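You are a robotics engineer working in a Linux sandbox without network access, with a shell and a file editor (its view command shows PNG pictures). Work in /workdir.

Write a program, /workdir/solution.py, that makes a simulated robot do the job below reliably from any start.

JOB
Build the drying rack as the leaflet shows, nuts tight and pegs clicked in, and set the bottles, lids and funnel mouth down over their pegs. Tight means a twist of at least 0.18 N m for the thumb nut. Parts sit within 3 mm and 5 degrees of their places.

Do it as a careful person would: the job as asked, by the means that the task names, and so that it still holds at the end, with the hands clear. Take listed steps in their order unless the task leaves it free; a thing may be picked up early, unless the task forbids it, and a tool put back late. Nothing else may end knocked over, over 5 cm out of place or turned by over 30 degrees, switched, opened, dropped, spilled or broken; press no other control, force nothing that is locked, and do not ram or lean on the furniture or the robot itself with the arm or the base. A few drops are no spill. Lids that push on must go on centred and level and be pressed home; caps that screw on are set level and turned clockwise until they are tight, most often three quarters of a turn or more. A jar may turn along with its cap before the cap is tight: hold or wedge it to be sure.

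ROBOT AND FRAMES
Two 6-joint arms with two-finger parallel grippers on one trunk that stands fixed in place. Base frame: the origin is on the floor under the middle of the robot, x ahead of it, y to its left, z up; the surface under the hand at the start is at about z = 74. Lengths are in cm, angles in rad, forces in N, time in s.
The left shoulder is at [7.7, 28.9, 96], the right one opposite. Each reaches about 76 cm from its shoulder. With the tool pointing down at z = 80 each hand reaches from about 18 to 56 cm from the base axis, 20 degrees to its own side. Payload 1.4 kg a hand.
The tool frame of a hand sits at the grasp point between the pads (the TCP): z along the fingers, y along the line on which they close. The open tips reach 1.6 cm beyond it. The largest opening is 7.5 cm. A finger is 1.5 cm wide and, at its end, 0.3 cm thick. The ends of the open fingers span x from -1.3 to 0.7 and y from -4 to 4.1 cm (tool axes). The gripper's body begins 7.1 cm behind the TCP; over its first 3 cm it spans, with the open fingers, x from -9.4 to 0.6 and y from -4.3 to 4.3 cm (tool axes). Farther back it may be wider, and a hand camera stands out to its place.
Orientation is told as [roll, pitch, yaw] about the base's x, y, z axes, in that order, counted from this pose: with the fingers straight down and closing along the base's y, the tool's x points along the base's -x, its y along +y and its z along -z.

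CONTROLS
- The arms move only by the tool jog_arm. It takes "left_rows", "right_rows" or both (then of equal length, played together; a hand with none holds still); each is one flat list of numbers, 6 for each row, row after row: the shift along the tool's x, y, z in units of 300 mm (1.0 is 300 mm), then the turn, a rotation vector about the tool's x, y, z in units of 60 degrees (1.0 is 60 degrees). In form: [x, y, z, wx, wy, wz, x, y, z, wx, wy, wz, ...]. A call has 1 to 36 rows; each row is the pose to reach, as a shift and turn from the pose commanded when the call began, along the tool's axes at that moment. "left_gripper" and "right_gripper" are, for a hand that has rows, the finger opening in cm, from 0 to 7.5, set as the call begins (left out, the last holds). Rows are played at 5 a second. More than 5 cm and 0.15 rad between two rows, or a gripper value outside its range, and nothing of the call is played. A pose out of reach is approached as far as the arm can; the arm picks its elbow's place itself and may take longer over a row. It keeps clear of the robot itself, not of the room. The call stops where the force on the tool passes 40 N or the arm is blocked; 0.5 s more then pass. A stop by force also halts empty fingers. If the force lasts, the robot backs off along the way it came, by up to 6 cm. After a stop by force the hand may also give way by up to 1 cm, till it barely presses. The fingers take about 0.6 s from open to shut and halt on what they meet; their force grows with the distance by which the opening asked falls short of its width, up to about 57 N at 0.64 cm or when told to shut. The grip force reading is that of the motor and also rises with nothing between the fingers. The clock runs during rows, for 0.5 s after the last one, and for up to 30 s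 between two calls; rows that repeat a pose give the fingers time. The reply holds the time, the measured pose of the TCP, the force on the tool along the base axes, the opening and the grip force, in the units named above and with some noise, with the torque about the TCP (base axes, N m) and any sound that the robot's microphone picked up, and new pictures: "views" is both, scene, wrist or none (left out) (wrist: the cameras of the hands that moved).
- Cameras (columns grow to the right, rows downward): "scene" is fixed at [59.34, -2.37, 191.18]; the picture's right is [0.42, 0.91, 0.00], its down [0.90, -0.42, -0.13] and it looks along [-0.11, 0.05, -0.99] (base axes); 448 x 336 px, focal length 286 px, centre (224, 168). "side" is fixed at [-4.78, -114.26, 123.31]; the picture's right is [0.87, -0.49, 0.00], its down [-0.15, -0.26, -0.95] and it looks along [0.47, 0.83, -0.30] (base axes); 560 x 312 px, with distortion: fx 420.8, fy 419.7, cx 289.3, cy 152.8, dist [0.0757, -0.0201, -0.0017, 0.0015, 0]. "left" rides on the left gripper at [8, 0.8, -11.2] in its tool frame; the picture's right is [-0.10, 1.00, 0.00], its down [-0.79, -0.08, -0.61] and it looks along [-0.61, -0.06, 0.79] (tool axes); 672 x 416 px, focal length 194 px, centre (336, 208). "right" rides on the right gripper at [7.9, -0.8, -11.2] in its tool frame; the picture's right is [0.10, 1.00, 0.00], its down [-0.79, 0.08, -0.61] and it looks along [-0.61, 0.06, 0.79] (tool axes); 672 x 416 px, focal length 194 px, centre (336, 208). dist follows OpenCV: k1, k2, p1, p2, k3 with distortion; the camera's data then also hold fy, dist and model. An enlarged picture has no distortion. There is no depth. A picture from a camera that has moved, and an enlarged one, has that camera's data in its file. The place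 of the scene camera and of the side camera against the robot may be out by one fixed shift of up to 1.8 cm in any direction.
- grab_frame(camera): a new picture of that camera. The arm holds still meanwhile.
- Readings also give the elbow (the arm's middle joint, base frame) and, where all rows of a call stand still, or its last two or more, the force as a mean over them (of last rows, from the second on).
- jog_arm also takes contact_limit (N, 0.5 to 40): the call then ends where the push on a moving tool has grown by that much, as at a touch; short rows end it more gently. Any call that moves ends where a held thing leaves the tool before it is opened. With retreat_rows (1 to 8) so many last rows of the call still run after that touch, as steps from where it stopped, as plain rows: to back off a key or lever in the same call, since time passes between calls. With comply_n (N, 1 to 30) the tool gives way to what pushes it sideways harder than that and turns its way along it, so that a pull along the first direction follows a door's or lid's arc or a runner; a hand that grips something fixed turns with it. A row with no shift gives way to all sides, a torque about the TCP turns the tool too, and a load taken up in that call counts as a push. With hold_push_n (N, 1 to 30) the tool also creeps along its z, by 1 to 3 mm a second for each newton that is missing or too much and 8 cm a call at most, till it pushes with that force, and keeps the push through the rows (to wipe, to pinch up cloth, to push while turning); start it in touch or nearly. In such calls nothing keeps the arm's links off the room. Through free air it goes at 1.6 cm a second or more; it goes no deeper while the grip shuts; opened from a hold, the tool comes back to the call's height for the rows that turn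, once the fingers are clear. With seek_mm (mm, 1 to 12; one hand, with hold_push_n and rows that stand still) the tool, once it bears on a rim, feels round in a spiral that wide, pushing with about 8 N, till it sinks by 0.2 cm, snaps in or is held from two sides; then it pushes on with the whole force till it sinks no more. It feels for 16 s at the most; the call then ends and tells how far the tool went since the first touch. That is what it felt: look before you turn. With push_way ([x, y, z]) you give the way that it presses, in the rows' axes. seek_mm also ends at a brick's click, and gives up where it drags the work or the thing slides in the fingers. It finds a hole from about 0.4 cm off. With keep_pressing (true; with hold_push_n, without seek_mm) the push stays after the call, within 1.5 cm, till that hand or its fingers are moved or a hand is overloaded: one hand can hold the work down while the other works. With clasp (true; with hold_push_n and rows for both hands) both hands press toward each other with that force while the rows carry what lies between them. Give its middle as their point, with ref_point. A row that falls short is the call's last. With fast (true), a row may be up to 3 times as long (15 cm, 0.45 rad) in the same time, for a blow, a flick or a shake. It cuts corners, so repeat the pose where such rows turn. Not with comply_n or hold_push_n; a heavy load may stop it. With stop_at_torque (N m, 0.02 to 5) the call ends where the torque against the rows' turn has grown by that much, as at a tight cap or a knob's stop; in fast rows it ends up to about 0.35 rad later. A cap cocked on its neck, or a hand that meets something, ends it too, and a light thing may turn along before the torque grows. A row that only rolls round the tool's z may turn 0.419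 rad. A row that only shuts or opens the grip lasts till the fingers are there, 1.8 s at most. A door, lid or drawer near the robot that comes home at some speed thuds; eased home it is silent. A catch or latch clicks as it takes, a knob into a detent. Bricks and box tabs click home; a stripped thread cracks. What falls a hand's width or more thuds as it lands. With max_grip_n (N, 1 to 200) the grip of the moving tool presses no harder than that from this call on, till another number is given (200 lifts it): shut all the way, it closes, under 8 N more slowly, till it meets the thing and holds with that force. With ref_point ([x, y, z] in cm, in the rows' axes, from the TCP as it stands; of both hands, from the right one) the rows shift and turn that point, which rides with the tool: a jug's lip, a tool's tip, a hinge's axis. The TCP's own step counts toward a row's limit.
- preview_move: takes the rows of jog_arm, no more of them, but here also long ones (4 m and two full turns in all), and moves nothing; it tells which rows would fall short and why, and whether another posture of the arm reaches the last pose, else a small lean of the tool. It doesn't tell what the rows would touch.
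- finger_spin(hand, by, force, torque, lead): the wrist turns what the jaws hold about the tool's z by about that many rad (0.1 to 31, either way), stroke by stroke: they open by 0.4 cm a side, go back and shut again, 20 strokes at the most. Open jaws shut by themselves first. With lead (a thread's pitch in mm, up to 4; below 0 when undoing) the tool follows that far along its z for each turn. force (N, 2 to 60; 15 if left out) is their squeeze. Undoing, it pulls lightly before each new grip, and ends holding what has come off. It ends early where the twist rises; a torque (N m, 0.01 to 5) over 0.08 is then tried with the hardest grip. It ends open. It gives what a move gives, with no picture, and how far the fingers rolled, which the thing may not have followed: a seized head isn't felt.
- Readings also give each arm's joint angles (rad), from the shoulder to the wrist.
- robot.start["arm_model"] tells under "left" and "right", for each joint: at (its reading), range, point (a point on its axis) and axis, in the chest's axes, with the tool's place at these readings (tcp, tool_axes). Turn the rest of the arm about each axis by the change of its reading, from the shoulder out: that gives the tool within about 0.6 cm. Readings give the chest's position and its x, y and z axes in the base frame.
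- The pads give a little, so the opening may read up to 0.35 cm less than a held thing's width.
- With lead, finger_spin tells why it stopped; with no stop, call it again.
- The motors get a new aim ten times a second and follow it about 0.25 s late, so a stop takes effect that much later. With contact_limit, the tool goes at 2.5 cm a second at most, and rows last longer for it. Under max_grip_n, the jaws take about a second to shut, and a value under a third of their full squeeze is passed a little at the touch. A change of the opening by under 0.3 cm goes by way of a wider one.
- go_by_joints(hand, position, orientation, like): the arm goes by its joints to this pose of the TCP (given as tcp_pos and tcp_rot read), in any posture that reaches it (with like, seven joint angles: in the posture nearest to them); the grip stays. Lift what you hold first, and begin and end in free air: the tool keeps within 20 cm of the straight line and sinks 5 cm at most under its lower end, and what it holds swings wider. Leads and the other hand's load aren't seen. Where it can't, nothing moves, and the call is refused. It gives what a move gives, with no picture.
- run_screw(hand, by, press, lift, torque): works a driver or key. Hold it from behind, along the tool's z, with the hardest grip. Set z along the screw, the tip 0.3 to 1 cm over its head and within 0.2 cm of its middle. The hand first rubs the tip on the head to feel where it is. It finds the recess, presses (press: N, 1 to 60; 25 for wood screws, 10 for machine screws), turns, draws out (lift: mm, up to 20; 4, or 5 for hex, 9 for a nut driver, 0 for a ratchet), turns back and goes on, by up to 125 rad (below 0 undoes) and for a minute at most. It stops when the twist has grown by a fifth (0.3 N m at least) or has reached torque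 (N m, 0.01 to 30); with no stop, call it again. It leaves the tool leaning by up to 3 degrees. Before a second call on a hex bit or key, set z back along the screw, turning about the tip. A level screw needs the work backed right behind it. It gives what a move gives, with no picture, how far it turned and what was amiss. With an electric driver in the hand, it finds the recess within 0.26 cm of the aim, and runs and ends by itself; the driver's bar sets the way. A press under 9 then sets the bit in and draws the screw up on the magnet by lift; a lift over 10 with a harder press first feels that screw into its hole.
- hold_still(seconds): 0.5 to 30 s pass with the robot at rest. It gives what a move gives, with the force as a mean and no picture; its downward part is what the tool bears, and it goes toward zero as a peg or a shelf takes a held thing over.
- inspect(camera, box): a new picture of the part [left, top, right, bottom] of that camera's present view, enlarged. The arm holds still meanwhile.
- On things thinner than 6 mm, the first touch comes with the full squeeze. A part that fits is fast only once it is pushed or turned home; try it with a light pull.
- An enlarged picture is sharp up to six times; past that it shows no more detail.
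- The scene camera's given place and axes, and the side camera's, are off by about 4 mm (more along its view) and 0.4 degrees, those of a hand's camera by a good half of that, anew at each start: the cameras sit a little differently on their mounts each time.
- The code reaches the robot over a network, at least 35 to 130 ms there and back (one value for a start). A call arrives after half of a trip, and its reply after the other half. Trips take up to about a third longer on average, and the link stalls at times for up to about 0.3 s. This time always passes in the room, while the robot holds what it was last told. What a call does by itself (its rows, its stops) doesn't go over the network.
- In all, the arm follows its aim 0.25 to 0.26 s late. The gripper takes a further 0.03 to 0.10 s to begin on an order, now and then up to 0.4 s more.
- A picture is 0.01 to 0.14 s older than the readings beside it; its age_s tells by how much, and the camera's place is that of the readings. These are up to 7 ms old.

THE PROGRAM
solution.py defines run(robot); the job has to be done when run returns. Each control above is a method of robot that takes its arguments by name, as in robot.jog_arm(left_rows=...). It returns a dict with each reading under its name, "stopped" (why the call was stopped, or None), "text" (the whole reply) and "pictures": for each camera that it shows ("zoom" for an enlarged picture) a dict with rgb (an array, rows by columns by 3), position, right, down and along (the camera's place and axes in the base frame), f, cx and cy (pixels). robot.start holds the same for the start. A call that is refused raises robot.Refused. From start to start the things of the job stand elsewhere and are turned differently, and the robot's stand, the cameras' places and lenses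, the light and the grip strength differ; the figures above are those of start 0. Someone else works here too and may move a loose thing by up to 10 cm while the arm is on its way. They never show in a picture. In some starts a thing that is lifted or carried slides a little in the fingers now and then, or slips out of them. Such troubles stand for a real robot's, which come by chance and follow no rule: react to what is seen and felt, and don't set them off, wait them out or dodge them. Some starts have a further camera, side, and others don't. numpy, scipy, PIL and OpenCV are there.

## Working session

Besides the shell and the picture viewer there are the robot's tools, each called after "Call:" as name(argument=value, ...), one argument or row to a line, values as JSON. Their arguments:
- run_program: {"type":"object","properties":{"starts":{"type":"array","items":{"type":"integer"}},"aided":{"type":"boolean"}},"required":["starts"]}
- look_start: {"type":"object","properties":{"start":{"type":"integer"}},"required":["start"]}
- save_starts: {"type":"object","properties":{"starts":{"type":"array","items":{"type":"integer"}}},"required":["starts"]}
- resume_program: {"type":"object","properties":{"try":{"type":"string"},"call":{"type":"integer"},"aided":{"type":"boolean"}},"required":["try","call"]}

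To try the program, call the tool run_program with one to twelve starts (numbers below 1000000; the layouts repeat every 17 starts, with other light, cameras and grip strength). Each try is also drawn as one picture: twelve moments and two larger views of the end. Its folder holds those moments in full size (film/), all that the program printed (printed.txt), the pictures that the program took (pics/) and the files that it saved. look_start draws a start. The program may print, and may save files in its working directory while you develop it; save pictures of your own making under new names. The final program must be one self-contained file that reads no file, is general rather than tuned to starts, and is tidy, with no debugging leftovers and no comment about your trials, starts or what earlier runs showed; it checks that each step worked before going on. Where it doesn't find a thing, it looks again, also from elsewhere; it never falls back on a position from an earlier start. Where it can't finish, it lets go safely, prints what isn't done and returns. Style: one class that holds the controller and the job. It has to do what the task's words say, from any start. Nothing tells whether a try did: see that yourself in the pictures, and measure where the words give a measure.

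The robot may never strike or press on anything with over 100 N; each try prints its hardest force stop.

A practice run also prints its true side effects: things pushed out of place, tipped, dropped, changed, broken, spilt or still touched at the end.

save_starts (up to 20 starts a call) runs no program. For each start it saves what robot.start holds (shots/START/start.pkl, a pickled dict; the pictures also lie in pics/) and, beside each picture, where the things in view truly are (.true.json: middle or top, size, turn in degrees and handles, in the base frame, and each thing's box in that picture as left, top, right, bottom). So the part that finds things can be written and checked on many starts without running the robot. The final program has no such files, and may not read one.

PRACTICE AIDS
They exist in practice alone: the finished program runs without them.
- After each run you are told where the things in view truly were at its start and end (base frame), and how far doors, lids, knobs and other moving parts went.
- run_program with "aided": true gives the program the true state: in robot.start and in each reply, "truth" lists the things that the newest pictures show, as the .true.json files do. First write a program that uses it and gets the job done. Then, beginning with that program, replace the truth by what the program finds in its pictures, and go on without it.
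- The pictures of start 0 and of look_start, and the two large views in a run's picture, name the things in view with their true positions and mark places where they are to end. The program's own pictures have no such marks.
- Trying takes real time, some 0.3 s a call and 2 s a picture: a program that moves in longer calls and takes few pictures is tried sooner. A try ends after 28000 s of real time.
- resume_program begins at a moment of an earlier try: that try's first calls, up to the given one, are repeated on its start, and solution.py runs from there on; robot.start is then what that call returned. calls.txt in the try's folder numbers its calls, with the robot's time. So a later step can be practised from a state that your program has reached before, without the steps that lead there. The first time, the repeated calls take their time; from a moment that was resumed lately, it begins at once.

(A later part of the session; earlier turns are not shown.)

```bash
cd /workdir; cat src/10_head.py src/15_helpers.py src/17_shapes.py src/20_init.py
```

```text
"""Builds the drying rack with two soft arms and puts the bottles, funnel and lids on it.

Lengths are in cm and angles in rad. Poses are 4 x 4 matrices in the base frame. A round part's
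frame has its origin in the end that is to point down, and its z along the part.
"""
import itertools
from types import SimpleNamespace as Record

import cv2
import numpy as np
from scipy.optimize import least_squares
from scipy.spatial import ConvexHull
from scipy.spatial.transform import Rotation

DEG = np.pi / 180
UP = np.array([0.0, 0.0, 1.0])
TABLE = 74.0
CELL = 0.25
DICE = np.random.default_rng(0).standard_normal((600, 6)) * np.linspace(0, 1.4, 600)[:, None]
GRID = np.stack(np.meshgrid(np.arange(12, 88, CELL), np.arange(-78, 78, CELL), indexing="ij"), -1)

# The arms. Joints are counted alike on both: yaw, shoulder, elbow, wrist pitch, wrist yaw, roll.
SIDE = {"left": 1.0, "right": -1.0}
LINKS = np.array([[0, 0, 0], [2, 0, 0], [0, 0, 26.4], [24.5, 0, 6], [7.4, 0, 0], [0, 0, 0]], float)
JOINT_AXES = (2, 1, 1, 1, 2, 0)
JOINT_LOW = np.array([-1.9, -1.53, -1.06, -1.535, -1.535, -2.055])
JOINT_HIGH = np.array([1.9, 2.05, 1.48, 1.535, 1.535, 2.055])
FLANGE = np.array([[0, 0, 1, 16.63], [0, 1, 0, 0], [-1, 0, 0, -4.4], [0, 0, 0, 1]], float)
FINGERS_DOWN = np.diag([-1.0, 1.0, -1.0])
LINK_MASSES = (0.0, 1.24, 0.85, 0.46, 0.35, 0.65)  # kg
STIFFNESS = np.array([80.0, 80.0, 80.0, 20.0, 20.0, 20.0])  # N m / rad
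DEAD_BAND = np.array([0.2, 0.62, 0.38, 0.36, 0.38, 0.26]) * DEG  # a little under the true friction
FLEX = np.array([0.0, 0.05, 0.1, 0.6, 0.6, 0.0]) * DEG  # unread bending per N m
YAW_PLAY = 0.16 * DEG  # unread backlash of the first joint, to either side
BASE_TILT = np.array([0, 0, 0, 0, -0.8 * DEG, 0])
PARKED = np.array([1.15, -0.25, 0.35, 1.25, 0.0, 0.0])
# From where a hand looks the table over: ahead of and beside the pan, height, yaw outward and tilt.
STATIONS = ((-19, 44, 95, 10, 0), (-5, 38, 94, 45, 25), (1, 34, 94, 0, 25), (-6, 28, 95, -65, 15), (-5, 18, 94, -20, 25),
            (-12, 14, 94, 45, 20), (-20, 16, 96, -15, 0))
CAMERAS = {"left": [7.96, 0.78, -11.21, -0.496, -0.548, 1.602], "right": [7.94, -0.79, -11.16, -0.533, -0.484, 1.415]}



def unit(v):
    return v / np.sqrt((v * v).sum(-1, keepdims=True) + 1e-24)


def turn(vector):
    """The rotation matrices of rotation vectors."""
    return Rotation.from_rotvec(vector).as_matrix()


def frame(position=(0, 0, 0), rotation=np.eye(3)):
    """Poses from positions and rotation matrices."""
    position, rotation = np.asarray(position, float), np.asarray(rotation, float)
    pose = np.zeros(np.broadcast_shapes(position.shape[:-1], rotation.shape[:-2]) + (4, 4))
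    pose[..., :3, :3], pose[..., :3, 3], pose[..., 3, 3] = rotation, position, 1
    return pose


def invert(pose):
    back = np.swapaxes(pose[..., :3, :3], -1, -2)
    return frame(-(back @ pose[..., :3, 3:])[..., 0], back)


def carry(pose, points):
    """Points given in a pose's frame, in the frame that the pose is given in."""
    points = np.asarray(points, float)
    moved = np.atleast_2d(points) @ np.swapaxes(pose[..., :3, :3], -1, -2) + pose[..., None, :3, 3]
    return moved[..., 0, :] if points.ndim == 1 else moved


def raised(pose, height):
    return frame(height * UP) @ pose


def nudged(pose, step):
    """A pose shifted by step[:3] and turned about its own origin by step[3:], in base axes."""
    step = np.asarray(step, float)
    return frame(pose[..., :3, 3] + step[..., :3], turn(step[..., 3:]) @ pose[..., :3, :3])


def difference(goal, pose):
    """The step that nudges pose into goal."""
    spin = Rotation.from_matrix(goal[..., :3, :3] @ np.swapaxes(pose[..., :3, :3], -1, -2))
    return np.concatenate([goal[..., :3, 3] - pose[..., :3, 3], spin.as_rotvec()], -1)


def along(position, axis):
    """A pose whose z is the given axis."""
    axis = unit(np.asarray(axis, float))
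    side = unit(np.cross([0, 1, 0] if abs(axis[2]) > 0.9 else UP, axis))
    return frame(position, np.stack([side, np.cross(axis, side), axis], 1))


def level(x, y, z, yaw=0.0):
    return frame([x, y, z], turn(yaw * UP))


def yaw_of(pose):
    return np.arctan2(pose[1, 0], pose[0, 0])


def spread(shift, spin, rise=None, yaw=None):
    """The covariance of a pose from its deviations: sideways, tilting, and up and about the vertical."""
    return np.diag(np.square([shift, shift, shift if rise is None else rise, spin, spin, spin if yaw is None else yaw]))


def swung(doubt, pivot, pose):
    """The covariance of a pose that rides on a pivot with this covariance."""
    lever = np.eye(6)
    lever[:3, 3:] = np.cross(np.eye(3), pose[:3, 3] - pivot[:3, 3]).T
    return lever @ doubt @ lever.T


def peaks(values, apart, count, least):
    """The indices of the highest local maxima of a map."""
    tops = np.argwhere((values >= cv2.dilate(values, np.ones((2 * apart + 1,) * 2, np.uint8))) & (values > least))
    return tops[np.argsort(-values[tuple(tops.T)])[:count]]


def solid(corners):
    """A convex piece of a shape: its corners, its planes, and its edges with the two planes of each."""
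    corners = np.asarray(corners, float)
    hull = ConvexHull(corners)
    planes, names = np.unique(hull.equations.round(6), axis=0, return_inverse=True)
    names = names.ravel()
    faces, places = np.nonzero(names[:, None] < names[hull.neighbors])
    ends = hull.simplices[faces[:, None], (places[:, None] + [1, 2]) % 3]
    middle = (corners.min(0) + corners.max(0)) / 2
    return Record(corners=corners, planes=planes, edges=corners[ends], middle=middle,
                  sides=np.c_[names[faces], names[hull.neighbors[faces, places]]],
                  radius=np.linalg.norm(corners - middle, axis=1).max())


def circle(count):
    angles = (np.arange(count) + 0.5) * 2 * np.pi / count
    return np.c_[np.cos(angles), np.sin(angles), np.zeros(count)]


def lathe(*profile, sides=36, at=(0, 0, 0)):
    """A round piece from pairs of height and radius."""
    return solid(np.vstack([circle(sides) * radius + height * UP + at for height, radius in profile]))


def box(xs, ys, zs):
    return solid(list(itertools.product(xs, ys, zs)))


def basin(length, width, corner, height, flare):
    centres = np.sign(circle(32)) * [length / 2 - corner, width / 2 - corner, 0]
    return solid(np.vstack([centres + circle(32) * corner + height * UP, centres + circle(32) * (corner - flare)]))


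def skin(piece, spacing):
    """Points spread over a piece's surface."""
    low, high = piece.corners.min(0), piece.corners.max(0)
    axes = [np.linspace(a, b, 2 + int((b - a) / spacing)) for a, b in zip(low, high)]
    points = np.array(list(itertools.product(*axes)))
    depths = (points @ piece.planes[:, :3].T + piece.planes[:, 3]).max(1)
    return np.vstack([points[(depths > -0.6) & (depths < 0.3)], piece.corners[::1 + len(piece.corners) // 30]])


def shape(tint, *pieces, holes=(), crisp_above=-np.inf):
    """Tint weighs the logarithms of red, green and blue so that the thing outscores what is around it."""
    corners = np.vstack([piece.corners for piece in pieces])
    middle = (corners.min(0) + corners.max(0)) / 2
    return Record(tint=np.array(tint, float), pieces=pieces, holes=np.reshape(holes, (-1, 4)), corners=corners,
                  crisp_above=crisp_above, length=corners[:, 2].max(), radius=np.linalg.norm(corners[:, :2], axis=1).max(),
                  middle=middle, bound=np.linalg.norm(corners - middle, axis=1).max())


# The deck's frame lies in its top face, with x along it and y toward the row of four holes.
# The pan's frame has the same axes as the seated deck, and lies on the table.
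STUD_HOLES = [(x, 0.0, 0.0) for x in (14.2, -14.2)]
LONG_HOLES = [(x, 3.1, 0.0) for x in (-9.3, -3.1, 3.1, 9.3)]
SHORT_HOLES = [(x, -3.8, 0.0) for x in (-7.0, 0.0, 7.0)]
TAB = np.array([0, -0.5, 0])
BLOCK_HOLES = [(-2.6, y, 0.0) for y in (7.5, 2.5, -2.5)] + [(2.6, y, 0.0) for y in (7.5, 2.5, -2.5, -7.5)]
LANDMARK_HEIGHTS = {"pan": TABLE, "deck": TABLE + 1.8, "block": TABLE + 1.95}
COUNTS = {"funnel": 1, "lid": 3, "bottle": 3, "nut": 2, "short peg": 3, "long peg": 4}
BULGES = {"funnel": 1.0, "lid": 1.3, "bottle": 4.8, "nut": 1.0, "short peg": 1.5, "long peg": 1.5}  # along a part
SURE = {"funnel": 0.4, "lid": 0.4, "bottle": 0.4, "nut": 0.4, "short peg": 0.4, "long peg": 0.3}
DECK_HEIGHT = 2.8  # of the seated deck's top over the table
CLOSE = {"deck": 0.4, "funnel": 0.3, "lid": 0.3, "bottle": 0.3, "nut": 0.3, "short peg": 0.3, "long peg": 0.25}
STEM = lathe((0, 0.33), (0.13, 0.45), (1.08, 0.45))
COLLAR = lathe((1.03, 0.95), (1.9, 0.95), (2.2, 0.45))
SHAPES = {
    "pan": shape([-0.8, -0.8, -0.8], basin(34, 15.6, 2.5, 2.0, 0.3), crisp_above=1.8),
    "deck": shape([-1.2, 2.4, -1.2], box((-15.8, 15.8), (-6.38, 6.38), (-1.2, 0)), box((-2.1, 2.1), (-1, 0), (0, 2)),
                  holes=[hole + (0.46,) for hole in STUD_HOLES] + [hole + (0.485,) for hole in LONG_HOLES + SHORT_HOLES]),
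    "block": shape([1.5, 0, -1.5], box((-4.19, 4.19), (-9.81, 9.81), (-1.33, 0)), holes=[hole + (0.52,) for hole in BLOCK_HOLES]),
    "tray": shape([0, 0, 0], box((-17.3, 17.3), (-12.3, 12.3), (0, 0.6)),
                  *[box((-17.3, 17.3), (12.3 * side, 11.9 * side), (0, 0.9)) for side in (1, -1)],
                  *[box((17.3 * side, 16.9 * side), (-12.3, 12.3), (0, 0.9)) for side in (1, -1)]),
    "leaflet": shape([0, 0, 0], solid([(x, y, z) for x, z in ((0, 0), (14.7, 26.6), (16, 0)) for y in (-21.2, 21.2)])),
    "plan": shape([-0.8, -0.8, -0.8], solid([(0.485 * slope + thick, y, 0.875 * slope) for slope in (1.4, 8.3)
                                             for y in (-18, -2.5) for thick in (0, 0.05)])),  # printed on the leaflet
    "stand": shape([0, 0, 0], box((-15, 15.3), (-41.5, 41.5), (80, 89.3)),
                   *[lathe((89, 6), (100, 6), sides=12, at=(6, y, 0)) for y in (-30, 30)]),
    "nut": shape([-0.7, -0.7, -0.7], lathe((0, 1.0), (0.45, 1.0)), lathe((0.4, 1.38), (1.55, 1.38))),
    "long peg": shape([0, 0, 0], STEM, COLLAR, lathe((2.1, 0.445), (6.62, 0.4), (6.9, 0.25))),
    "short peg": shape([0.8, 0.4, -1.2], STEM, COLLAR, lathe((2.1, 0.46), (3.0, 0.385), (3.28, 0.27))),
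    "bottle": shape([-2.5, 0.5, 2.0], lathe((0, 1.48), (1.2, 1.48)), lathe((1.1, 1.48), (2.03, 2.12), (8.72, 2.12))),
    "funnel": shape([1.6, -1.0, -0.6], lathe((0, 2.64), (0.5, 2.6), (3.76, 0.6)), lathe((3.66, 0.6), (6.6, 0.53))),
    "lid": shape([-1.0, -0.6, 1.6], lathe((0, 1.77), (2.52, 1.77), (2.68, 1.64))),
}

# The hand in the tool frame: the finger on the side of +y when shut, and the parts behind the fingers.
FINGER = solid([(x, y, z) for z, thick, xs in ((1.6, 0.3, (0.6, -0.65)), (0.0, 0.55, (0.6, -2.0)), (-2.0, 1.1, (0.6, -4.0)),
                                                (-5.3, 2.4, (0.6, -9.6))) for x in xs for y in (0, thick)])
PALM = box((-9.6, 0.6), (-4.3, 4.3), (-8.3, -5.3))
WRIST = lathe((-19, 3.2), (-8.3, 2.9), sides=12, at=(-4.4, 0, 0))
CAMERA_ARM = box((-1.7, 9.8), (-1.9, 1.9), (-13.3, -10.9))
TIP_POINTS = np.array([(x, y, z) for z, thick, back in ((1.6, 0.3, -0.65), (0.9, 0.4, -1.25), (0, 0.55, -2), (-1, 0.8, -3))
                       for x in np.linspace(0.6, back, 2 + int(-back * 1.3)) for y in (0, thick)])
ROOT_POINTS = np.array([(x, y, z) for z, thick, back in ((-2.2, 1.2, -4.3), (-3.5, 1.7, -6.2), (-4.6, 2.2, -8.6))
                        for x in np.linspace(0.6, back, 2 + int(-back * 0.6)) for y in (0, thick)])
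BODY_POINTS = np.vstack([skin(PALM, 1.9), skin(WRIST, 2.6), skin(CAMERA_ARM, 1.9)])

# Where a part may be pinched: from and to which height, and its radius there.
BANDS = {"deck": [(0.1, 2.0, 0.5)], "nut": [(0.4, 1.55, 1.38)], "long peg": [(2.3, 6.4, 0.43), (1.03, 1.9, 0.95)],
         "short peg": [(2.25, 3.05, 0.42), (1.03, 1.9, 0.95)], "bottle": [(2.2, 8.6, 2.12)], "funnel": [(3.9, 6.5, 0.57)],
         "lid": [(0.0, 2.5, 1.77)]}


class Failed(Exception):
    """A step of the job could not be done."""


class DryingRack:
    """The controller and the job."""

    def __init__(self, robot):
        self.robot = robot
        self.arms = {name: Record(name=name, joints=np.zeros(6), offsets=np.zeros(6), base=np.zeros(6), mount=np.zeros(6), play=0.0,
                                  bias=np.zeros(6), lean=np.zeros(6), held=None) for name in SIDE}
        self.heard = ""
        self.scene_error = np.zeros(6)
        self.things = [Record(kind="stand", pose=np.eye(4))]
        self.grasp_sets = {}
        self.lenses = {}
        self.read(robot.start)
        for name, arm in self.arms.items():
            arm.command, arm.play = arm.joints.copy(), 0.0
            self.lenses[name] = self.keep(robot.start["pictures"][name], arm)
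        self.lenses["scene"] = self.keep(robot.start["pictures"]["scene"])
```

```bash
cd /workdir; cat src/30_arm.py src/40_vision.py
```

```text
    # ------------------------------------------------------------------ kinematics

    @staticmethod
    def joint_frames(hand, joints):
        """The frames of the six joints and, last, of the tool. Works on stacks of postures."""
        joints = np.asarray(joints, float)
        pose, frames = frame([6, 30 * SIDE[hand], 96]), []
        for index, axis in enumerate(JOINT_AXES):
            link = frame(np.broadcast_to(LINKS[index], joints.shape[:-1] + (3,)))
            a, b = (axis + 1) % 3, (axis + 2) % 3
            link[..., a, a] = link[..., b, b] = np.cos(joints[..., index])
            link[..., b, a] = np.sin(joints[..., index])
            link[..., a, b] = -link[..., b, a]
            pose = pose @ link
            frames.append(pose)
        return frames + [pose @ FLANGE]

    def forward(self, hand, joints):
        return self.joint_frames(hand, joints)[-1]

    @staticmethod
    def inverse(hand, tool):
        """The joint angles that give tool poses, and how far these keep from the joints' ends."""
        wrist = (tool @ invert(FLANGE))[..., :3, 3] - [6, 30 * SIDE[hand], 96]
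        yaw = np.arctan2(wrist[..., 1], wrist[..., 0])
        cos, sin = np.cos(yaw), np.sin(yaw)
        x, y, z = (tool[..., :3, index] for index in range(3))
        swing = np.arcsin(np.clip(cos * z[..., 1] - sin * z[..., 0], -1, 1))
        pitch = np.arctan2(-z[..., 2], cos * z[..., 0] + sin * z[..., 1])
        normal = np.stack([np.sin(pitch) * cos, np.sin(pitch) * sin, np.cos(pitch)], -1)
        roll = np.arctan2((y * normal).sum(-1), -(x * normal).sum(-1))
        out = np.hypot(wrist[..., 0], wrist[..., 1]) - LINKS[1, 0] - LINKS[4, 0] * np.cos(pitch)
        high = wrist[..., 2] + LINKS[4, 0] * np.sin(pitch)
        upper, lower = np.linalg.norm(LINKS[2:4], axis=1)
        bend = np.arccos(np.clip((out ** 2 + high ** 2 - upper ** 2 - lower ** 2) / (2 * upper * lower), -1, 1))
        shoulder = np.arctan2(out, high) - np.arctan2(lower * np.sin(bend), upper + lower * np.cos(bend))
        elbow = bend - np.arctan2(LINKS[3, 0], LINKS[3, 2])
        joints = np.stack([yaw, shoulder, elbow, pitch - shoulder - elbow, swing, roll], -1)
        return joints, np.minimum(joints - JOINT_LOW, JOINT_HIGH - joints).min(-1)

    def jacobian(self, hand, joints, point):
        """Shift (cm) of a point given in the tool's frame, and the tool's turn, per rad of each joint."""
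        frames = self.joint_frames(hand, joints)
        axes = np.array([frames[index][:3, axis] for index, axis in enumerate(JOINT_AXES)])
        levers = carry(frames[6], point) - np.array([pose[:3, 3] for pose in frames[:6]])
        return np.hstack([np.cross(axes, levers), axes]).T

    def bending(self, hand, joints):
        """How far the arm's own weight bends each joint beyond its reading."""
        frames = self.joint_frames(hand, joints)
        origins = [pose[..., :3, 3] for pose in frames]
        middles = [(origins[index] + origins[index + 1]) / 2 for index in range(5)]
        middles.append(carry(frames[5], [7, 0, 0]))
        torques = []
        for index, axis in enumerate(JOINT_AXES):
            moment = sum(LINK_MASSES[k] * (middles[k] - origins[index]) for k in range(index, 6))
            torques.append((np.cross(moment, -0.0981 * UP) * frames[index][..., :3, axis]).sum(-1))
        return FLEX * np.stack(torques, -1)

    def true_joints(self, arm, joints):
        return joints + arm.offsets + self.bending(arm.name, joints) + np.eye(6)[0] * arm.play

    @staticmethod
    def footing(arm):
        """What takes an arm from where it is told to stand to where it truly stands."""
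        foot = frame([6, 30 * SIDE[arm.name], 96])
        return nudged(foot, arm.base + BASE_TILT) @ invert(foot)

    def tool(self, arm, joints=None):
        """Where the tool truly is, now or at these joint readings."""
        return self.footing(arm) @ self.forward(arm.name, self.true_joints(arm, arm.joints if joints is None else joints))

    def joints_for(self, arm, tool):
        """The joint readings at which the tool truly has these poses, and their room to the ends."""
        joints, room = self.inverse(arm.name, invert(self.footing(arm)) @ tool)
        joints = joints - arm.offsets - self.bending(arm.name, joints)
        return joints, np.minimum(room + 0.05, np.minimum(joints - JOINT_LOW, JOINT_HIGH - joints).min(-1))

    # ------------------------------------------------------------------ motion

    def note_joints(self, arm, joints):
        arm.play = np.clip(arm.play - (joints[0] - arm.joints[0]), -YAW_PLAY, YAW_PLAY)
        arm.joints = joints

    def read(self, reply):
        """Takes in the readings of a reply."""
        self.reply = reply
        for name, arm in self.arms.items():
            if name + "_tcp_pos" in reply:
                rotation = Rotation.from_euler("xyz", reply[name + "_tcp_rot"]).as_matrix() @ FINGERS_DOWN
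                self.note_joints(arm, self.inverse(name, frame(reply[name + "_tcp_pos"], rotation))[0])
                arm.gap = reply[name + "_finger_gap"]
                arm.force = np.array(reply[name + "_ft_force"])
                arm.moment = np.array(reply[name + "_moment"])
        return reply

    def play(self, arm, commands, grip=None, **options):
        """Sends joint commands, one a row, as rows of jog_arm. Tells whether all of them ran."""
        commands = np.clip(np.atleast_2d(commands), JOINT_LOW, JOINT_HIGH)
        poses = self.forward(arm.name, np.vstack([arm.command, commands]))
        steps = difference(poses[1:], poses[:-1])
        pieces = np.ceil(np.maximum(np.linalg.norm(steps[:, :3], axis=1) / 4.8,
                                    np.linalg.norm(steps[:, 3:], axis=1) / 0.144) + 1e-6).astype(int)
        commands = np.vstack([np.linspace(a, b, count + 1)[1:] for a, b, count
                              in zip(np.vstack([arm.command, commands]), commands, pieces)])
        if grip is not None:
            options[arm.name + "_gripper"] = float(np.clip(grip, 0, 7.5))
        self.heard = ""
        while len(commands):
            poses = invert(self.forward(arm.name, arm.command)) @ self.forward(arm.name, commands[:36])
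            rows = difference(poses, np.eye(4))
            far = np.flatnonzero(np.linalg.norm(rows[:, 3:], axis=1) > 2.7)
            rows = rows[:far[0]] if len(far) else rows
            options[arm.name + "_rows"] = (rows / np.repeat([30, 60 * DEG], 3)).ravel().tolist()
            reply = self.read(self.robot.jog_arm(**options))
            self.heard += reply["text"].lower()
            arm.command, commands = commands[len(rows) - 1], commands[len(rows):]
            if reply["stopped"] or "out of reach" in reply["text"]:
                arm.command, arm.bias, arm.lean = arm.joints.copy(), np.zeros(6), np.zeros(6)
                return False
        return True

    def follow(self, arm, path, speed=20.0, grip=None, rest=0, learn=True, push=None, **options):
        """Moves through postures, easing in and out, with the command led ahead of the friction.

        Push is a point on the tool and the downward forces there at the start and the end, in N.
        """
        path = np.vstack([arm.joints, path])
        dense = np.vstack([path[:1]] + [np.linspace(a, b, 7)[1:] for a, b in zip(path, path[1:])])
        poses = self.forward(arm.name, dense)
        steps = difference(poses[1:], poses[:-1])
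        clock = np.r_[0, np.cumsum(1e-6 + np.maximum(np.linalg.norm(steps[:, :3], axis=1) / speed,
                                                     np.linalg.norm(steps[:, 3:], axis=1) / 0.68))]
        ramp = min(0.5, clock[-1])
        times = np.linspace(0, clock[-1] + ramp, int(np.ceil((clock[-1] + ramp) * 5)) + 1)[1:]
        done = (times ** 2 - np.maximum(times - ramp, 0) ** 2 - np.maximum(times - clock[-1], 0) ** 2) / (2 * ramp)
        wanted = np.stack([np.interp(done, clock, dense[:, index]) for index in range(6)], 1)
        commands, turning_point, lean = [], arm.joints.copy(), arm.lean.copy()
        for joints in wanted:
            moved = np.abs(joints - turning_point) > 0.035 * DEG
            lean = np.where(moved, np.sign(joints - turning_point), lean)
            turning_point = np.where(moved, joints, turning_point)
            commands.append(joints + arm.bias + lean * DEAD_BAND)
        commands = np.array(commands + commands[-1:] * rest)
        if push is not None:
            forces = np.interp(np.arange(1, len(commands) + 1), [0, max(1, len(commands) - 1)], push[1:])
            for command, force in zip(commands, forces):
                command -= force * self.jacobian(arm.name, command, push[0])[2] / 100 / STIFFNESS
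        if not self.play(arm, commands, grip, **options):
            return False
        arm.lean = lean
        if learn and push is None:
            arm.bias = np.clip(arm.command - arm.joints - lean * DEAD_BAND, -2.5 * DEG, 2.5 * DEG)
        return True

    def line(self, arm, goal, start=None):
        """The postures on a straight way of the tool."""
        start = self.tool(arm) if start is None else start
        step = difference(goal, start)
        count = 1 + int(np.linalg.norm(step[:3]) / 1.5 + np.linalg.norm(step[3:]) / 0.15)
        path = self.joints_for(arm, nudged(start, np.arange(1, count + 1)[:, None] / count * step))[0]
        shift = path[-1, 0] - arm.joints[0] - arm.play
        path[:, 0] -= -np.sign(shift) * YAW_PLAY if abs(shift) > 0.035 * DEG else arm.play
        return path

    def slide(self, arm, goal, speed=8.0, **options):
        return self.follow(arm, self.line(arm, goal), speed, **options)

    def settle(self, arm, goal, within=0.08, tries=4):
        """Corrects the tool's place in free air till it is this near to the goal."""
        for _ in range(tries):
            miss = difference(goal, self.tool(arm))
            if np.linalg.norm(miss[:3]) + 3 * np.linalg.norm(miss[3:]) < within:
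                return True
            self.slide(arm, goal)
        return np.linalg.norm(difference(goal, self.tool(arm))[:3]) < 2 * within

    def fingers(self, arm, gap, **options):
        self.play(arm, [arm.command] * 2, gap, **options)

    def anchor(self, arm):
        """Makes the pose that the robot holds as commanded known again. Only in free air."""
        tool = self.forward(arm.name, arm.joints)
        angles = Rotation.from_matrix(tool[:3, :3] @ FINGERS_DOWN).as_euler("xyz")
        command = arm.joints.copy()
        try:
            self.read(self.robot.go_by_joints(hand=arm.name, position=tool[:3, 3].tolist(), orientation=angles.tolist(),
                                              like=self.reply[arm.name + "_joint angles"]))
        except self.robot.Refused:
            return
        arm.command, arm.bias, arm.lean = command, np.zeros(6), np.zeros(6)

    # ------------------------------------------------------------------ fitting shapes to pictures

    def eye(self, view):
        """The pose of the camera that took a picture: its axes are right, down and along."""
        if view.arm is None:
            return nudged(view.told, self.scene_error)
        tool = self.footing(view.arm) @ self.forward(view.arm.name, view.joints + view.arm.offsets)
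        return tool @ self.camera_on(view.arm)

    @staticmethod
    def camera_on(arm):
        return nudged(nudged(np.eye(4), CAMERAS[arm.name]), arm.mount)

    def keep(self, picture, arm=None):
        """A picture, with what is needed to tell later from where it was taken."""
        axes = Rotation.from_matrix(np.c_[picture["right"], picture["down"], picture["along"]]).as_matrix()
        view = Record(arm=arm, told=frame(picture["position"], axes), focal=picture["f"], rgb=picture["rgb"],
                      centre=np.array([picture["cx"], picture["cy"]]), size=np.array(picture["rgb"].shape[1::-1]))
        if arm is not None:
            view.joints = self.true_joints(arm, arm.joints) - arm.offsets
        view.eye = self.eye(view)
        view.hands = [piece for other in self.arms.values() if arm is None or arm is other
                      for piece in self.hand_pieces(invert(view.eye) @ self.tool(other), other.gap)]
        return view

    def look(self, arm=None, points=None, box=None):
        """A new picture from a hand's camera or the scene camera, enlarged round the points or to a box."""
        name = "scene" if arm is None else arm.name
        lens = self.lenses[name]
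        if points is not None:
            if arm is not None:
                lens.joints = self.true_joints(arm, arm.joints) - arm.offsets
            lens.eye = self.eye(lens)
            pixels = np.clip(self.project(lens, points)[0], 0, lens.size)
            half = lens.size / 2 * np.clip((np.ptp(pixels, axis=0) / lens.size).max(), 0.2, 1)
            middle = np.clip((pixels.min(0) + pixels.max(0)) / 2, half, lens.size - half)
            box = np.r_[middle - half, middle + half].round() if half[0] < 0.45 * lens.size[0] else None
        if box is None:
            return self.keep(self.robot.grab_frame(camera=name)["pictures"][name], arm)
        return self.keep(self.robot.inspect(camera=name, box=[int(edge) for edge in box])["pictures"]["zoom"], arm)

    @staticmethod
    def project(view, points):
        """The pixels at which points appear, and their depths."""
        local = (points - view.eye[:3, 3]) @ view.eye[:3, :3]
        return view.focal * local[..., :2] / np.maximum(local[..., 2:], 1e-3) + view.centre, local[..., 2]

    @staticmethod
    def rays(view, pixels):
        flat = (np.asarray(pixels, float) - view.centre) / view.focal
        return unit(np.concatenate([flat, np.ones(flat.shape[:-1] + (1,))], -1)) @ view.eye[:3, :3].T

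    def on_plane(self, view, pixels, height):
        """Where the rays through pixels come to a height."""
        rays, origin = self.rays(view, pixels), view.eye[:3, 3]
        return origin + rays * ((height - origin[2]) / np.minimum(rays[..., 2:], -1e-3))

    @staticmethod
    def hides(piece, pose, origin, points, margin=0.0, reach=0.995):
        """Which sight lines from origin to the points run into a piece before this share of their length."""
        origin, ways = (origin - pose[:3, 3]) @ pose[:3, :3], (points - origin) @ pose[:3, :3]
        way = piece.middle - origin
        hidden = (ways @ way) ** 2 > (way @ way - (piece.radius + 2 * margin) ** 2) * (ways ** 2).sum(1)
        if hidden.any():
            slopes = ways[hidden] @ piece.planes[:, :3].T + 1e-12
            shares = (margin - piece.planes[:, 3] - piece.planes[:, :3] @ origin) / slopes
            enter, leave = np.where(slopes < 0, shares, 0).max(1), np.where(slopes > 0, shares, np.inf).min(1)
            hidden[hidden] = (enter < leave) & (enter < reach)
        return hidden

    @staticmethod
    def hand_pieces(tool, gap):
        """The pieces of a hand with their poses."""
        fingers = [tool @ frame([0, side * gap / 2, 0], np.diag([1, side, 1])) for side in (1, -1)]
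        return [(FINGER, fingers[0]), (FINGER, fingers[1]), (PALM, tool), (WRIST, tool)]

    def covered(self, view, points, thing=None):
        """Which points are out of a picture, or behind the hand or another known thing."""
        pixels, depths = self.project(view, points)
        hidden = (depths < 2) | (pixels < 4).any(1) | (pixels > view.size - 4).any(1)
        origin, pieces = view.eye[:3, 3], []
        if hidden.all():
            return hidden
        sights = unit(points[~hidden] - origin)
        for other in self.things:
            if other is not thing and other.pose is not None:
                form = SHAPES[other.kind]
                way = other.pose[:3, :3] @ form.middle + other.pose[:3, 3] - origin
                if (sights @ way).max() ** 2 > way @ way - form.bound ** 2:
                    pieces += [(piece, other.pose, 0.0) for piece in form.pieces]
        pieces += [(piece, view.eye @ pose, 0.1 if view.arm else 0.8) for piece, pose in view.hands]
        for piece, pose, margin in pieces:
            if not hidden.all():
                hidden[~hidden] = self.hides(piece, pose, origin, points[~hidden], margin, 0.97)
        return hidden

    def outline(self, form, pose, view, count=110):
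        """Points on the outline of a shape and on its holes, the outward way at each, and its tint."""
        origin = carry(invert(pose), view.eye[:3, 3])
        edges, normals = [], []
        for piece in form.pieces:
            facing = (piece.planes[:, :3] @ origin + piece.planes[:, 3] > 0)[piece.sides]
            rim = facing[:, 0] != facing[:, 1]
            edges.append(piece.edges[rim])
            normals.append(piece.planes[piece.sides[rim], :3].sum(1))
        edges, normals = np.vstack(edges), np.vstack(normals)
        runs = edges[:, 1] - edges[:, 0]
        marks = np.r_[0, np.cumsum(np.linalg.norm(runs, axis=1))]
        share, index = np.modf(np.interp((np.arange(count) + 0.5) / count * marks[-1], marks, np.arange(len(marks))))
        index = index.astype(int)
        points = edges[index, 0] + share[:, None] * runs[index]
        outward = unit(np.cross(runs[index], points - origin))
        outward *= np.sign((outward * normals[index]).sum(1))[:, None]
        free = points[:, 2] > form.crisp_above
        for piece in form.pieces:
            free &= ~self.hides(piece, np.eye(4), origin, points + 0.03 * outward, reach=np.inf)
        points, outward = points[free], outward[free]
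        tints = np.tile(form.tint, (len(points), 1))
        if len(form.holes) and origin[2] > 0:
            rims = (form.holes[:, None, :3] + form.holes[:, None, 3:] * circle(14)).reshape(-1, 3)
            spokes = np.tile(circle(14), (len(form.holes), 1))
            inward = unit(np.cross(np.cross(UP, spokes), rims - origin))
            inward *= -np.sign((inward * spokes).sum(1))[:, None]
            free = np.all([~self.hides(piece, np.eye(4), origin, rims + 0.02 * UP) for piece in form.pieces], 0)
            points, outward = np.vstack([points, rims[free]]), np.vstack([outward, inward[free]])
            tints = np.vstack([tints, np.ones((free.sum(), 3))])
        return carry(pose, points), outward @ pose[:3, :3].T, tints

    @staticmethod
    def sample(view, pixels, step):
        """The colours at pixels, blurred to suit this step between them."""
        places = (pixels - 0.5).reshape(len(pixels), -1, 2)
        low = np.clip(places.min((0, 1)) - 2 * step - 2, 0, view.size - 2).astype(int)
        high = np.clip(places.max((0, 1)) + 2 * step + 3, low + 2, view.size).astype(int)
        patch = cv2.GaussianBlur(view.rgb[low[1]:high[1], low[0]:high[0]].astype(np.float32), (0, 0), 0.6 * step)
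        colours = cv2.remap(patch, (places - low).astype(np.float32), None, cv2.INTER_CUBIC, None, cv2.BORDER_REPLICATE)
        return np.maximum(colours, 0).reshape(pixels.shape[:-1] + (3,))

    def probe(self, thing, pose, view, doubt, slack=0.0):
        """Looks across a thing's outline as far as its pose is in doubt.

        Gives for each point how it moves across with the pose, and how much each place across looks
        like the thing's edge, both in steps that suit the doubt.
        """
        points, outward, tints = self.outline(SHAPES[thing.kind], pose, view)
        shown = ~self.covered(view, points, thing)
        if shown.sum() < 6:
            return None
        points, outward, tints = points[shown], outward[shown], tints[shown]
        pixels = self.project(view, points)[0]
        tangents = unit(self.project(view, points + 1e-3 * np.cross(outward, unit(points - view.eye[:3, 3])))[0] - pixels)
        moved = self.project(view, points + 1e-3 * outward)[0] - pixels
        normals = unit(moved - (moved * tangents).sum(1, keepdims=True) * tangents)
        gains = (moved * normals).sum(1, keepdims=True) * 1e3 * outward
        slopes = np.hstack([gains, np.cross(points - pose[:3, 3], gains)])
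        spreads = np.sqrt(((slopes @ doubt) * slopes).sum(1))
        step = max(0.75, np.sort(spreads)[len(spreads) * 4 // 5] / 6, slack * np.linalg.norm(gains, axis=1).mean())
        across, beside = np.arange(-18, 19)[:, None, None] * step, np.array([-1.3, 0, 1.3])[:, None] * step
        strips = self.sample(view, pixels[:, None, None] + across * normals[:, None, None]
                             + beside * tangents[:, None, None], step).mean(2)
        contrast = np.linalg.norm(strips[:, 4:-2] - strips[:, 2:-4], axis=2)
        logs = np.log(strips + 12)
        fitting = np.clip(((logs[:, :-6] - logs[:, 6:]) * tints[:, None]).sum(2), 0, 1)
        if not tints.any():
            fitting = np.clip(1.6 - 4 * np.ptp(logs[:, :-6], axis=2), 0, 1) * np.clip(strips[:, :-6].mean(2) / 30 - 2, 0, 1)
        before, middle, after = contrast[:, :-2], contrast[:, 1:-1], contrast[:, 2:]
        scores = ((middle > before) & (middle >= after)) * middle ** 2 / (middle ** 2 + 14 ** 2) * fitting[:, 1:-1]
        places = np.arange(-14, 15) + 0.5 * (after - before) / np.maximum(2 * middle - before - after, 1e-6)
        return Record(slopes=slopes / step, spreads=spreads / step, scores=scores, step=step,
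                      places=np.where(scores > 0, places, 0), points=points, pixels=pixels, normals=normals)

    def locate(self, thing, guess, doubt, views, rounds=4, slack=0.025):
        """Fits a thing's pose to pictures. Doubt is the covariance of the guess, as a step of nudged.

        Gives the pose, what the pictures alone tell of it (an inverse covariance), the share of the
        outline that lies on fitting edges, and the number of outline points in sight.
        """
        pose, prior, search = guess, np.linalg.inv(doubt), doubt
        for count in range(rounds):
            probes = [probe for probe in (self.probe(thing, pose, view, search, slack) for view in views) if probe]
            if not probes:
                return Record(pose=guess, told=np.zeros((6, 6)), score=0.0, points=0)
            slopes, scores, places = (np.vstack([getattr(probe, name) for probe in probes])
                                      for name in ("slopes", "scores", "places"))
            rows, gone = np.arange(len(scores)), difference(pose, guess)
            step = np.zeros(6)
            if count < rounds - 1:
                smooth = np.pad(cv2.GaussianBlur(scores, (9, 1), 1.3) * 3.2, ((0, 0), (1, 1)))
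                few = rows[::1 + len(rows) // 200]
                for narrowing in (1.0, 0.3):
                    steps = step + narrowing * DICE @ np.linalg.cholesky(search).T
                    columns = np.clip(steps @ slopes[few].T + 15.5, 0, 30).astype(int)
                    merit = smooth.take(few * 31 + columns).mean(1)
                    step = steps[np.argmax(merit - 0.012 * (((gone + steps) @ prior) * (gone + steps)).sum(1))]
            for width in (2.0, 1.3, 0.9, 0.9):
                misses = places - (slopes @ step)[:, None]
                likely = scores * np.exp(-0.5 * (misses / width) ** 2)
                best = likely.argmax(1)
                weights = likely[rows, best]
                told = slopes.T @ (slopes * weights[:, None])
                step = step + np.linalg.solve(told + prior, slopes.T @ (weights * misses[rows, best]) - prior @ (gone + step))
            pose = nudged(pose, step)
            search = np.linalg.inv(told / 150 + np.linalg.inv(search) * 1.5)
        return Record(pose=pose, told=told, score=weights.mean(), points=len(rows), probes=probes, misses=misses[rows, best],
                      weights=weights)
```

```bash
cd /workdir; cat src/45_calib.py src/50_find.py src/55_survey.py
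```

```text
    # ------------------------------------------------------------------ landmarks and calibration

    def top_view(self, view, height):
        """A picture laid flat on the grid at this height, and where it shows anything."""
        lens = np.array([[view.focal, 0, view.centre[0] - 0.5], [0, view.focal, view.centre[1] - 0.5], [0, 0, 1]])
        cells = np.c_[[0, CELL, 0], [CELL, 0, 0], np.r_[GRID[0, 0], height] - view.eye[:3, 3]]
        colours = cv2.warpPerspective(cv2.GaussianBlur(view.rgb, (0, 0), 0.7), lens @ view.eye[:3, :3].T @ cells,
                                      GRID.shape[1::-1], None, cv2.INTER_LINEAR | cv2.WARP_INVERSE_MAP, cv2.BORDER_REPLICATE)
        coarse = GRID[2::4, 2::4]
        points = np.dstack([coarse, np.full(coarse.shape[:2], height + 1)]).reshape(-1, 3)
        shown = (~self.covered(view, points) & (self.project(view, points)[1] < (60 if view.arm else 200)))
        shown = cv2.erode(shown.reshape(coarse.shape[:2]).astype(np.uint8), np.ones((2, 2), np.uint8))
        return colours.astype(np.float32), np.kron(shown, np.ones((4, 4), np.float32))

    def find_landmark(self, kind, views):
        """Searches the pictures of one camera pose for the pan, the deck or the block."""
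        form, thing, best = SHAPES[kind], Record(kind=kind, pose=None), None
        colours, shown = self.top_view(views[0], TABLE + 2)
        tint = cv2.resize(np.log(colours + 12) @ form.tint.astype(np.float32), None, None, 0.5, 0.5, cv2.INTER_AREA)
        shown, half = shown[::2, ::2], form.corners[:, :2].max(0)
        offsets = np.stack(np.meshgrid(*[np.arange(-42, 43) * 2 * CELL] * 2, indexing="ij"), -1)
        yaws, merits = np.arange(-90, 90, 7.5) * DEG, []
        for yaw in yaws:
            beyond = (np.abs(offsets @ turn(yaw * UP)[:2, :2]) - half).max(-1)
            zones = [(beyond < 0) & (beyond > -2.5), (beyond > 0.5) & (beyond < 2.5)]
            inner, outer = (cv2.filter2D(tint, -1, (zone / zone.sum()).astype(np.float32)) for zone in zones)
            merits.append((inner - outer) * shown)
        for row, column in peaks(np.max(merits, 0), 8, 4, 0.1):
            yaw = yaws[np.argmax([merit[row, column] for merit in merits])]
            for flip in (0, np.pi) if len(form.holes) else (0,):
                guess = level(*GRID[2 * row, 2 * column], LANDMARK_HEIGHTS[kind], yaw + flip)
                fit = self.locate(thing, guess, spread(0.7, 0.01, 0.2, 0.07), views[:1], 5)
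                fit = self.locate(thing, fit.pose, spread(0.3, 0.01, 0.3, 0.01), views)
                if fit.points > 60 and fit.score > 0.45 and (best is None or fit.score > best.score):
                    best = fit
        if best is not None:
            thing.pose = level(*best.pose[:2, 3], LANDMARK_HEIGHTS[kind], yaw_of(best.pose))
            return thing
        return None

    def sight_landmarks(self, views, shift, spin):
        """Where the landmarks appear from one camera pose, which is in doubt by a shift and a spin."""
        sightings, eye = [], views[0].eye
        for thing in self.things:
            if thing.kind in LANDMARK_HEIGHTS:
                fit = self.locate(thing, thing.pose, swung(spread(shift, spin), eye, thing.pose), views[:1], 6)
                fit = self.locate(thing, fit.pose, swung(spread(0.15, 0.003), eye, thing.pose), views)
                if fit.points > 50 and fit.score > 0.5:
                    doubt = np.linalg.inv(fit.told / 4 + 1e-4 * np.eye(6))
                    doubt += swung(spread(0.03, 0.12 * DEG if views[0].arm else 0), eye, thing.pose)
                    sightings.append(Record(view=views[0], thing=thing, seen=invert(eye) @ fit.pose,
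                                            weight=np.linalg.inv(np.linalg.cholesky(doubt))))
        return sightings

    def calibrate(self, sightings):
        """Fits the joints' offsets, the cameras' mounts and the landmarks' poses to the sightings."""
        marks = [thing for thing in self.things if thing.kind in LANDMARK_HEIGHTS]
        poses, arms = [mark.pose for mark in marks], list(self.arms.values())
        of_arm = np.r_[np.array([0.6, 0.6, 1.3, 2.0, 2.0, 2.3]) * DEG, 1.2, 0.4, 0.5, 0.3 * DEG, 0.35 * DEG, 1e-5,
                       [0.2] * 3, [0.2 * DEG] * 3]
        spreads = np.r_[[0.9] * 3, [0.35 * DEG] * 3, of_arm, of_arm, np.tile([3, 3, 0.02, 0.001, 0.001, 0.1], len(marks))]
        groups = [(arm, [one for one in sightings if one.view.arm is arm]) for arm in [None] + arms]

        def misfit(values):
            blocks = (values * spreads).reshape(-1, 6)
            self.scene_error = blocks[0]
            for arm, block in zip(arms, (blocks[1:4], blocks[4:7])):
                arm.offsets, arm.base, arm.mount = block
            for mark, pose, step in zip(marks, poses, blocks[7:]):
                mark.pose = nudged(pose, step)
            misses = [values]
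            for arm, group in groups:
                if group:
                    eyes = self.eye(Record(arm=arm, joints=np.array([one.view.joints for one in group])) if arm else group[0].view)
                    steps = difference(eyes @ [one.seen for one in group], np.array([one.thing.pose for one in group]))
                    steps = np.einsum("nij,nj->ni", [one.weight for one in group], steps)
                    misses.append((steps / (1 + (steps ** 2).sum(1, keepdims=True) / 30) ** 0.35).ravel())
            return np.concatenate(misses)

        known = np.concatenate([self.scene_error] + [np.r_[arm.offsets, arm.base, arm.mount] for arm in arms]
                               + [np.zeros(6 * len(marks))])
        return misfit(least_squares(misfit, known / spreads, method="lm", xtol=1e-4, ftol=1e-4).x)

    # ------------------------------------------------------------------ finding the loose parts

    def overview(self, views):
        """The mean over pictures, on the grid, of the colours' logarithms and of pale fine detail."""
        logs, detail, count = np.zeros(GRID.shape[:2] + (3,), np.float32), 0.0, 0.0
        for view in views:
            colours, shown = self.top_view(view, TABLE + 1.3)
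            flat = cv2.log(colours + 12)
            red, green, blue = cv2.split(flat)
            pale = (np.maximum(np.abs(red - green), np.abs(blue - green)) < 0.25) & (green > 4.1)
            corners = np.sqrt(np.maximum(cv2.cornerMinEigenVal(green, 7, 3), 0))
            detail = detail + shown * corners / (corners + 0.03) * cv2.blur(pale.astype(np.float32), (5, 5))
            logs, count = logs + flat * shown[..., None], count + shown
        logs = (logs + 0.01 * np.median(logs[count > 0] / count[count > 0, None], axis=0)) / (count[..., None] + 0.01)
        return logs.astype(np.float32), detail / (count + 0.4), count

    def seeds(self, kind, overview):
        """The places that look most like a part of this kind, best first."""
        logs, detail, count = overview
        form = SHAPES[kind]
        if form.tint.any():
            tint = logs @ form.tint.astype(np.float32)
            reach = int(max(form.radius, form.length / 2) / CELL + 5)
            around = cv2.morphologyEx(cv2.blur(tint, (3, 3)), cv2.MORPH_OPEN, np.ones((2 * reach + 1,) * 2, np.uint8))
            evidence = cv2.GaussianBlur(tint - around, (0, 0), 0.6 * max(form.radius, form.length / 3) / CELL) * (count > 0)
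        else:
            evidence = cv2.GaussianBlur(detail, (0, 0), 2.0)
        return [GRID[row, column] for row, column in peaks(evidence, 5, 60, 0.25)]

    def taken(self, points, but=None, margin=0.0):
        """Which points lie in a known thing."""
        return self.clearance(np.atleast_2d(points), self.obstacles(but)) < margin

    @staticmethod
    def attitudes(kind, place):
        """The ways in which a part may rest with its bulge over a place, the usual ones first."""
        form, bulge = SHAPES[kind], BULGES[kind]
        axes = np.roll(circle(12), 6, 0) @ turn(-15 * DEG * UP).T
        lying = [(along(np.r_[place, TABLE + 0.4 + form.radius] - bulge * axis, axis), spread(0.6, 0.17, 0.4)) for axis in axes]
        upright = [(level(*place, TABLE + 0.3), spread(0.6, 0.07, 0.3, 1e-3))]
        upturned = [(along(np.r_[place, TABLE + 0.3 + form.length], -UP), spread(0.6, 0.07, 0.3, 1e-3))]
        return [lying[:1], upright + upturned + lying[1:]] if kind == "bottle" else [upright, lying + upturned]

    def best_views(self, views, point, count):
        """The pictures that show a point sharpest, one from each camera pose."""
        chosen, points = {}, point + 1.2 * circle(6) + 1.2 * UP
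        for view in sorted(views, key=lambda view: np.linalg.norm(view.eye[:3, 3] - point) / view.focal):
            place = view.eye[:3, 3].round().tobytes()
            if place not in chosen and len(chosen) < count and self.covered(view, points).mean() < 0.4:
                chosen[place] = view
        return list(chosen.values())

    def try_part(self, thing, guesses, views):
        """The best fit of a part from several guesses with their doubts."""
        if len(guesses) > 2:
            first = [self.locate(thing, pose, doubt, views[:3], 2, 0.07) for pose, doubt in guesses]
            guesses = [(first[index].pose, guesses[index][1]) for index in np.argsort([-self.merit(fit) for fit in first])[:3]]
        return max((self.locate(thing, pose, doubt, views, 4, 0.07) for pose, doubt in guesses), key=self.merit)

    @staticmethod
    def merit(fit):
        return fit.score * fit.points / (fit.points + 25)

    def find_parts(self, kind, count, views, overview, near=None):
        """Adds up to count parts of a kind to the known things, and gives them."""
        places = [place for place in self.seeds(kind, overview) if near is None or np.linalg.norm(place - near) < 16]
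        found, doubtful, looked = [], [], {}
        for stage in (0, 1):
            for index, place in enumerate(places[:24]):
                point = np.r_[place, TABLE + 1.3]
                if len(found) == count or self.taken(point, margin=0.2):
                    continue
                thing = Record(kind=kind, pose=None, state="loose")
                shown = self.best_views(views, point, 5)
                fit = self.try_part(thing, self.attitudes(kind, place)[stage], shown)
                self.log(kind, stage, index, place, fit.pose[:3, 3], fit.pose[:3, 2], len(shown), fit.points, round(self.merit(fit), 2))
                if self.merit(fit) > SURE[kind]:
                    thing.pose = fit.pose
                    found.append(thing)
                    self.things.append(thing)
        return found

    def obstacles(self, but=None):
        return [(piece, thing.pose) for thing in self.things if thing is not but and thing.pose is not None
                for piece in SHAPES[thing.kind].pieces]

    @staticmethod
    def clearance(points, obstacles, far=3.0):
        """About how far each point keeps from the obstacles, up to far."""
        flat = points.reshape(-1, 3)
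        least, low, high = np.full(len(flat), far), flat.min(0), flat.max(0)
        for piece, pose in obstacles:
            middle, reach = pose[:3, :3] @ piece.middle + pose[:3, 3], piece.radius + far
            if (middle > low - reach).all() and (middle < high + reach).all():
                near = np.flatnonzero(((flat - middle) ** 2).sum(1) < reach ** 2)
                local = (flat[near] - pose[:3, 3]) @ pose[:3, :3]
                least[near] = np.minimum(least[near], (local @ piece.planes[:, :3].T + piece.planes[:, 3]).max(1))
        return least.reshape(points.shape[:-1])

    # ------------------------------------------------------------------ looking the table over

    def scene_pictures(self, middle):
        """Enlarged pictures of the scene camera that cover the table round a point."""
        corners = np.array(list(itertools.product((-15, 15), (-15, 15), (0,))))
        return [self.look(None, middle + [x, y, 0] + corners) for x, y in itertools.product((-12, 14), (-42, -14, 14, 42))]

    def hand_pictures(self, arm):
        """A wide picture of a hand's camera, and two enlarged ones of the half that the hand leaves free."""
        return [self.look(arm)] + [self.look(arm, box=[left, 20, left + 336, 228]) for left in (15, 321)]

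    def tour(self, arm):
        """The pictures that a hand takes at its stations."""
        side, groups = SIDE[arm.name], []
        for ahead, beside, height, yaw, tilt in STATIONS:
            place = [max(self.pan.pose[0, 3] + ahead, 26), self.pan.pose[1, 3] + side * beside, height]
            tools = frame(place, turn(side * yaw * DEG * UP) @ turn(np.arange(tilt, 50, 5)[:, None] * [0, -DEG, 0]) @ FINGERS_DOWN)
            joints, room = self.inverse(arm.name, tools)
            if (room > 0.08).any():
                self.follow(arm, [joints[room > 0.08][0]], grip=0.3)
                groups.append(self.hand_pictures(arm))
        self.park(arm)
        return groups

    def find_leaflet(self, views, overview):
        """The leaflet, known by the plan that is printed on it. It stands somewhere behind the pan."""
        plan, fits = Record(kind="plan", pose=None), []
        green = cv2.GaussianBlur(overview[0] @ SHAPES["deck"].tint.astype(np.float32), (0, 0), 10)
        behind = GRID - self.pan.pose[:2, 3]
        for row, column in peaks(green * (behind[..., 0] > 12) * (np.abs(behind[..., 1]) < 30), 16, 3, 0.1):
            place = np.r_[GRID[row, column], TABLE]
            shown = self.best_views(views, place + [-1, 0, 4], 5)
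            fits += [self.locate(plan, level(*(place + [back, 10.2, 0])), spread(1.8, 1e-3, 1e-3, 0.12), shown, 6, 0.1)
                     for back in (-3, -7)]
        fit = max(fits, key=self.merit, default=None)
        self.log("leaflet", [round(self.merit(one), 2) for one in fits], fit and fit.pose[:3, 3] - self.pan.pose[:3, 3])
        if fit is not None and self.merit(fit) > 0.4:
            self.things.append(Record(kind="leaflet", pose=fit.pose))
        else:
            self.things.append(Record(kind="leaflet", pose=level(*(self.pan.pose[:3, 3] + [16, 0, 0]))))

    def survey(self):
        """Calibrates the arms and the cameras, and finds everything on the table."""
        for arm in self.arms.values():
            self.follow(arm, [PARKED * [SIDE[arm.name], 1, 1, 1, 1, 1]], grip=0.3)
        scene = [self.look()]
        self.pan = self.find_landmark("pan", scene)
        if self.pan is None:
            raise Failed("the pan was not found")
        self.things.append(self.pan)
        groups = [scene + self.scene_pictures(self.pan.pose[:3, 3])]
        for arm in self.arms.values():
            groups += self.tour(arm)
        views = sum(groups, [])
        for kind, offset in (("deck", [0, 4.8, 0]), ("block", [-2.7, 0, 0])):
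            thing = next(filter(None, (self.find_landmark(kind, group) for group in groups)), None)
            if thing is not None:
                thing.state, thing.tray = "loose", offset
                self.things.append(thing)
        for shift, spin in ((1.0, 2.5 * DEG), (0.3, 0.4 * DEG)):
            sightings = [one for group in groups for one in self.sight_landmarks(
                group[:1] if shift == 1 and group[0].arm else group, *((shift, spin) if group[0].arm else (0.3, 0.003)))]
            misses = self.calibrate(sightings)
            self.log("calibrated", len(sightings), np.sqrt((misses ** 2).mean()), [np.degrees(arm.offsets) for arm in self.arms.values()])
            for view in views:
                view.eye = self.eye(view)
        for thing in [thing for thing in self.things if hasattr(thing, "tray")]:
            self.things.append(Record(kind="tray", pose=level(*carry(thing.pose, thing.tray)[:2], TABLE, yaw_of(thing.pose))))
        overview = self.overview([view for group in groups for view in group[1:]])
        self.find_leaflet(views, overview)
        self.views = views
        for kind, count in COUNTS.items():
            self.find_parts(kind, count, views, overview)
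```

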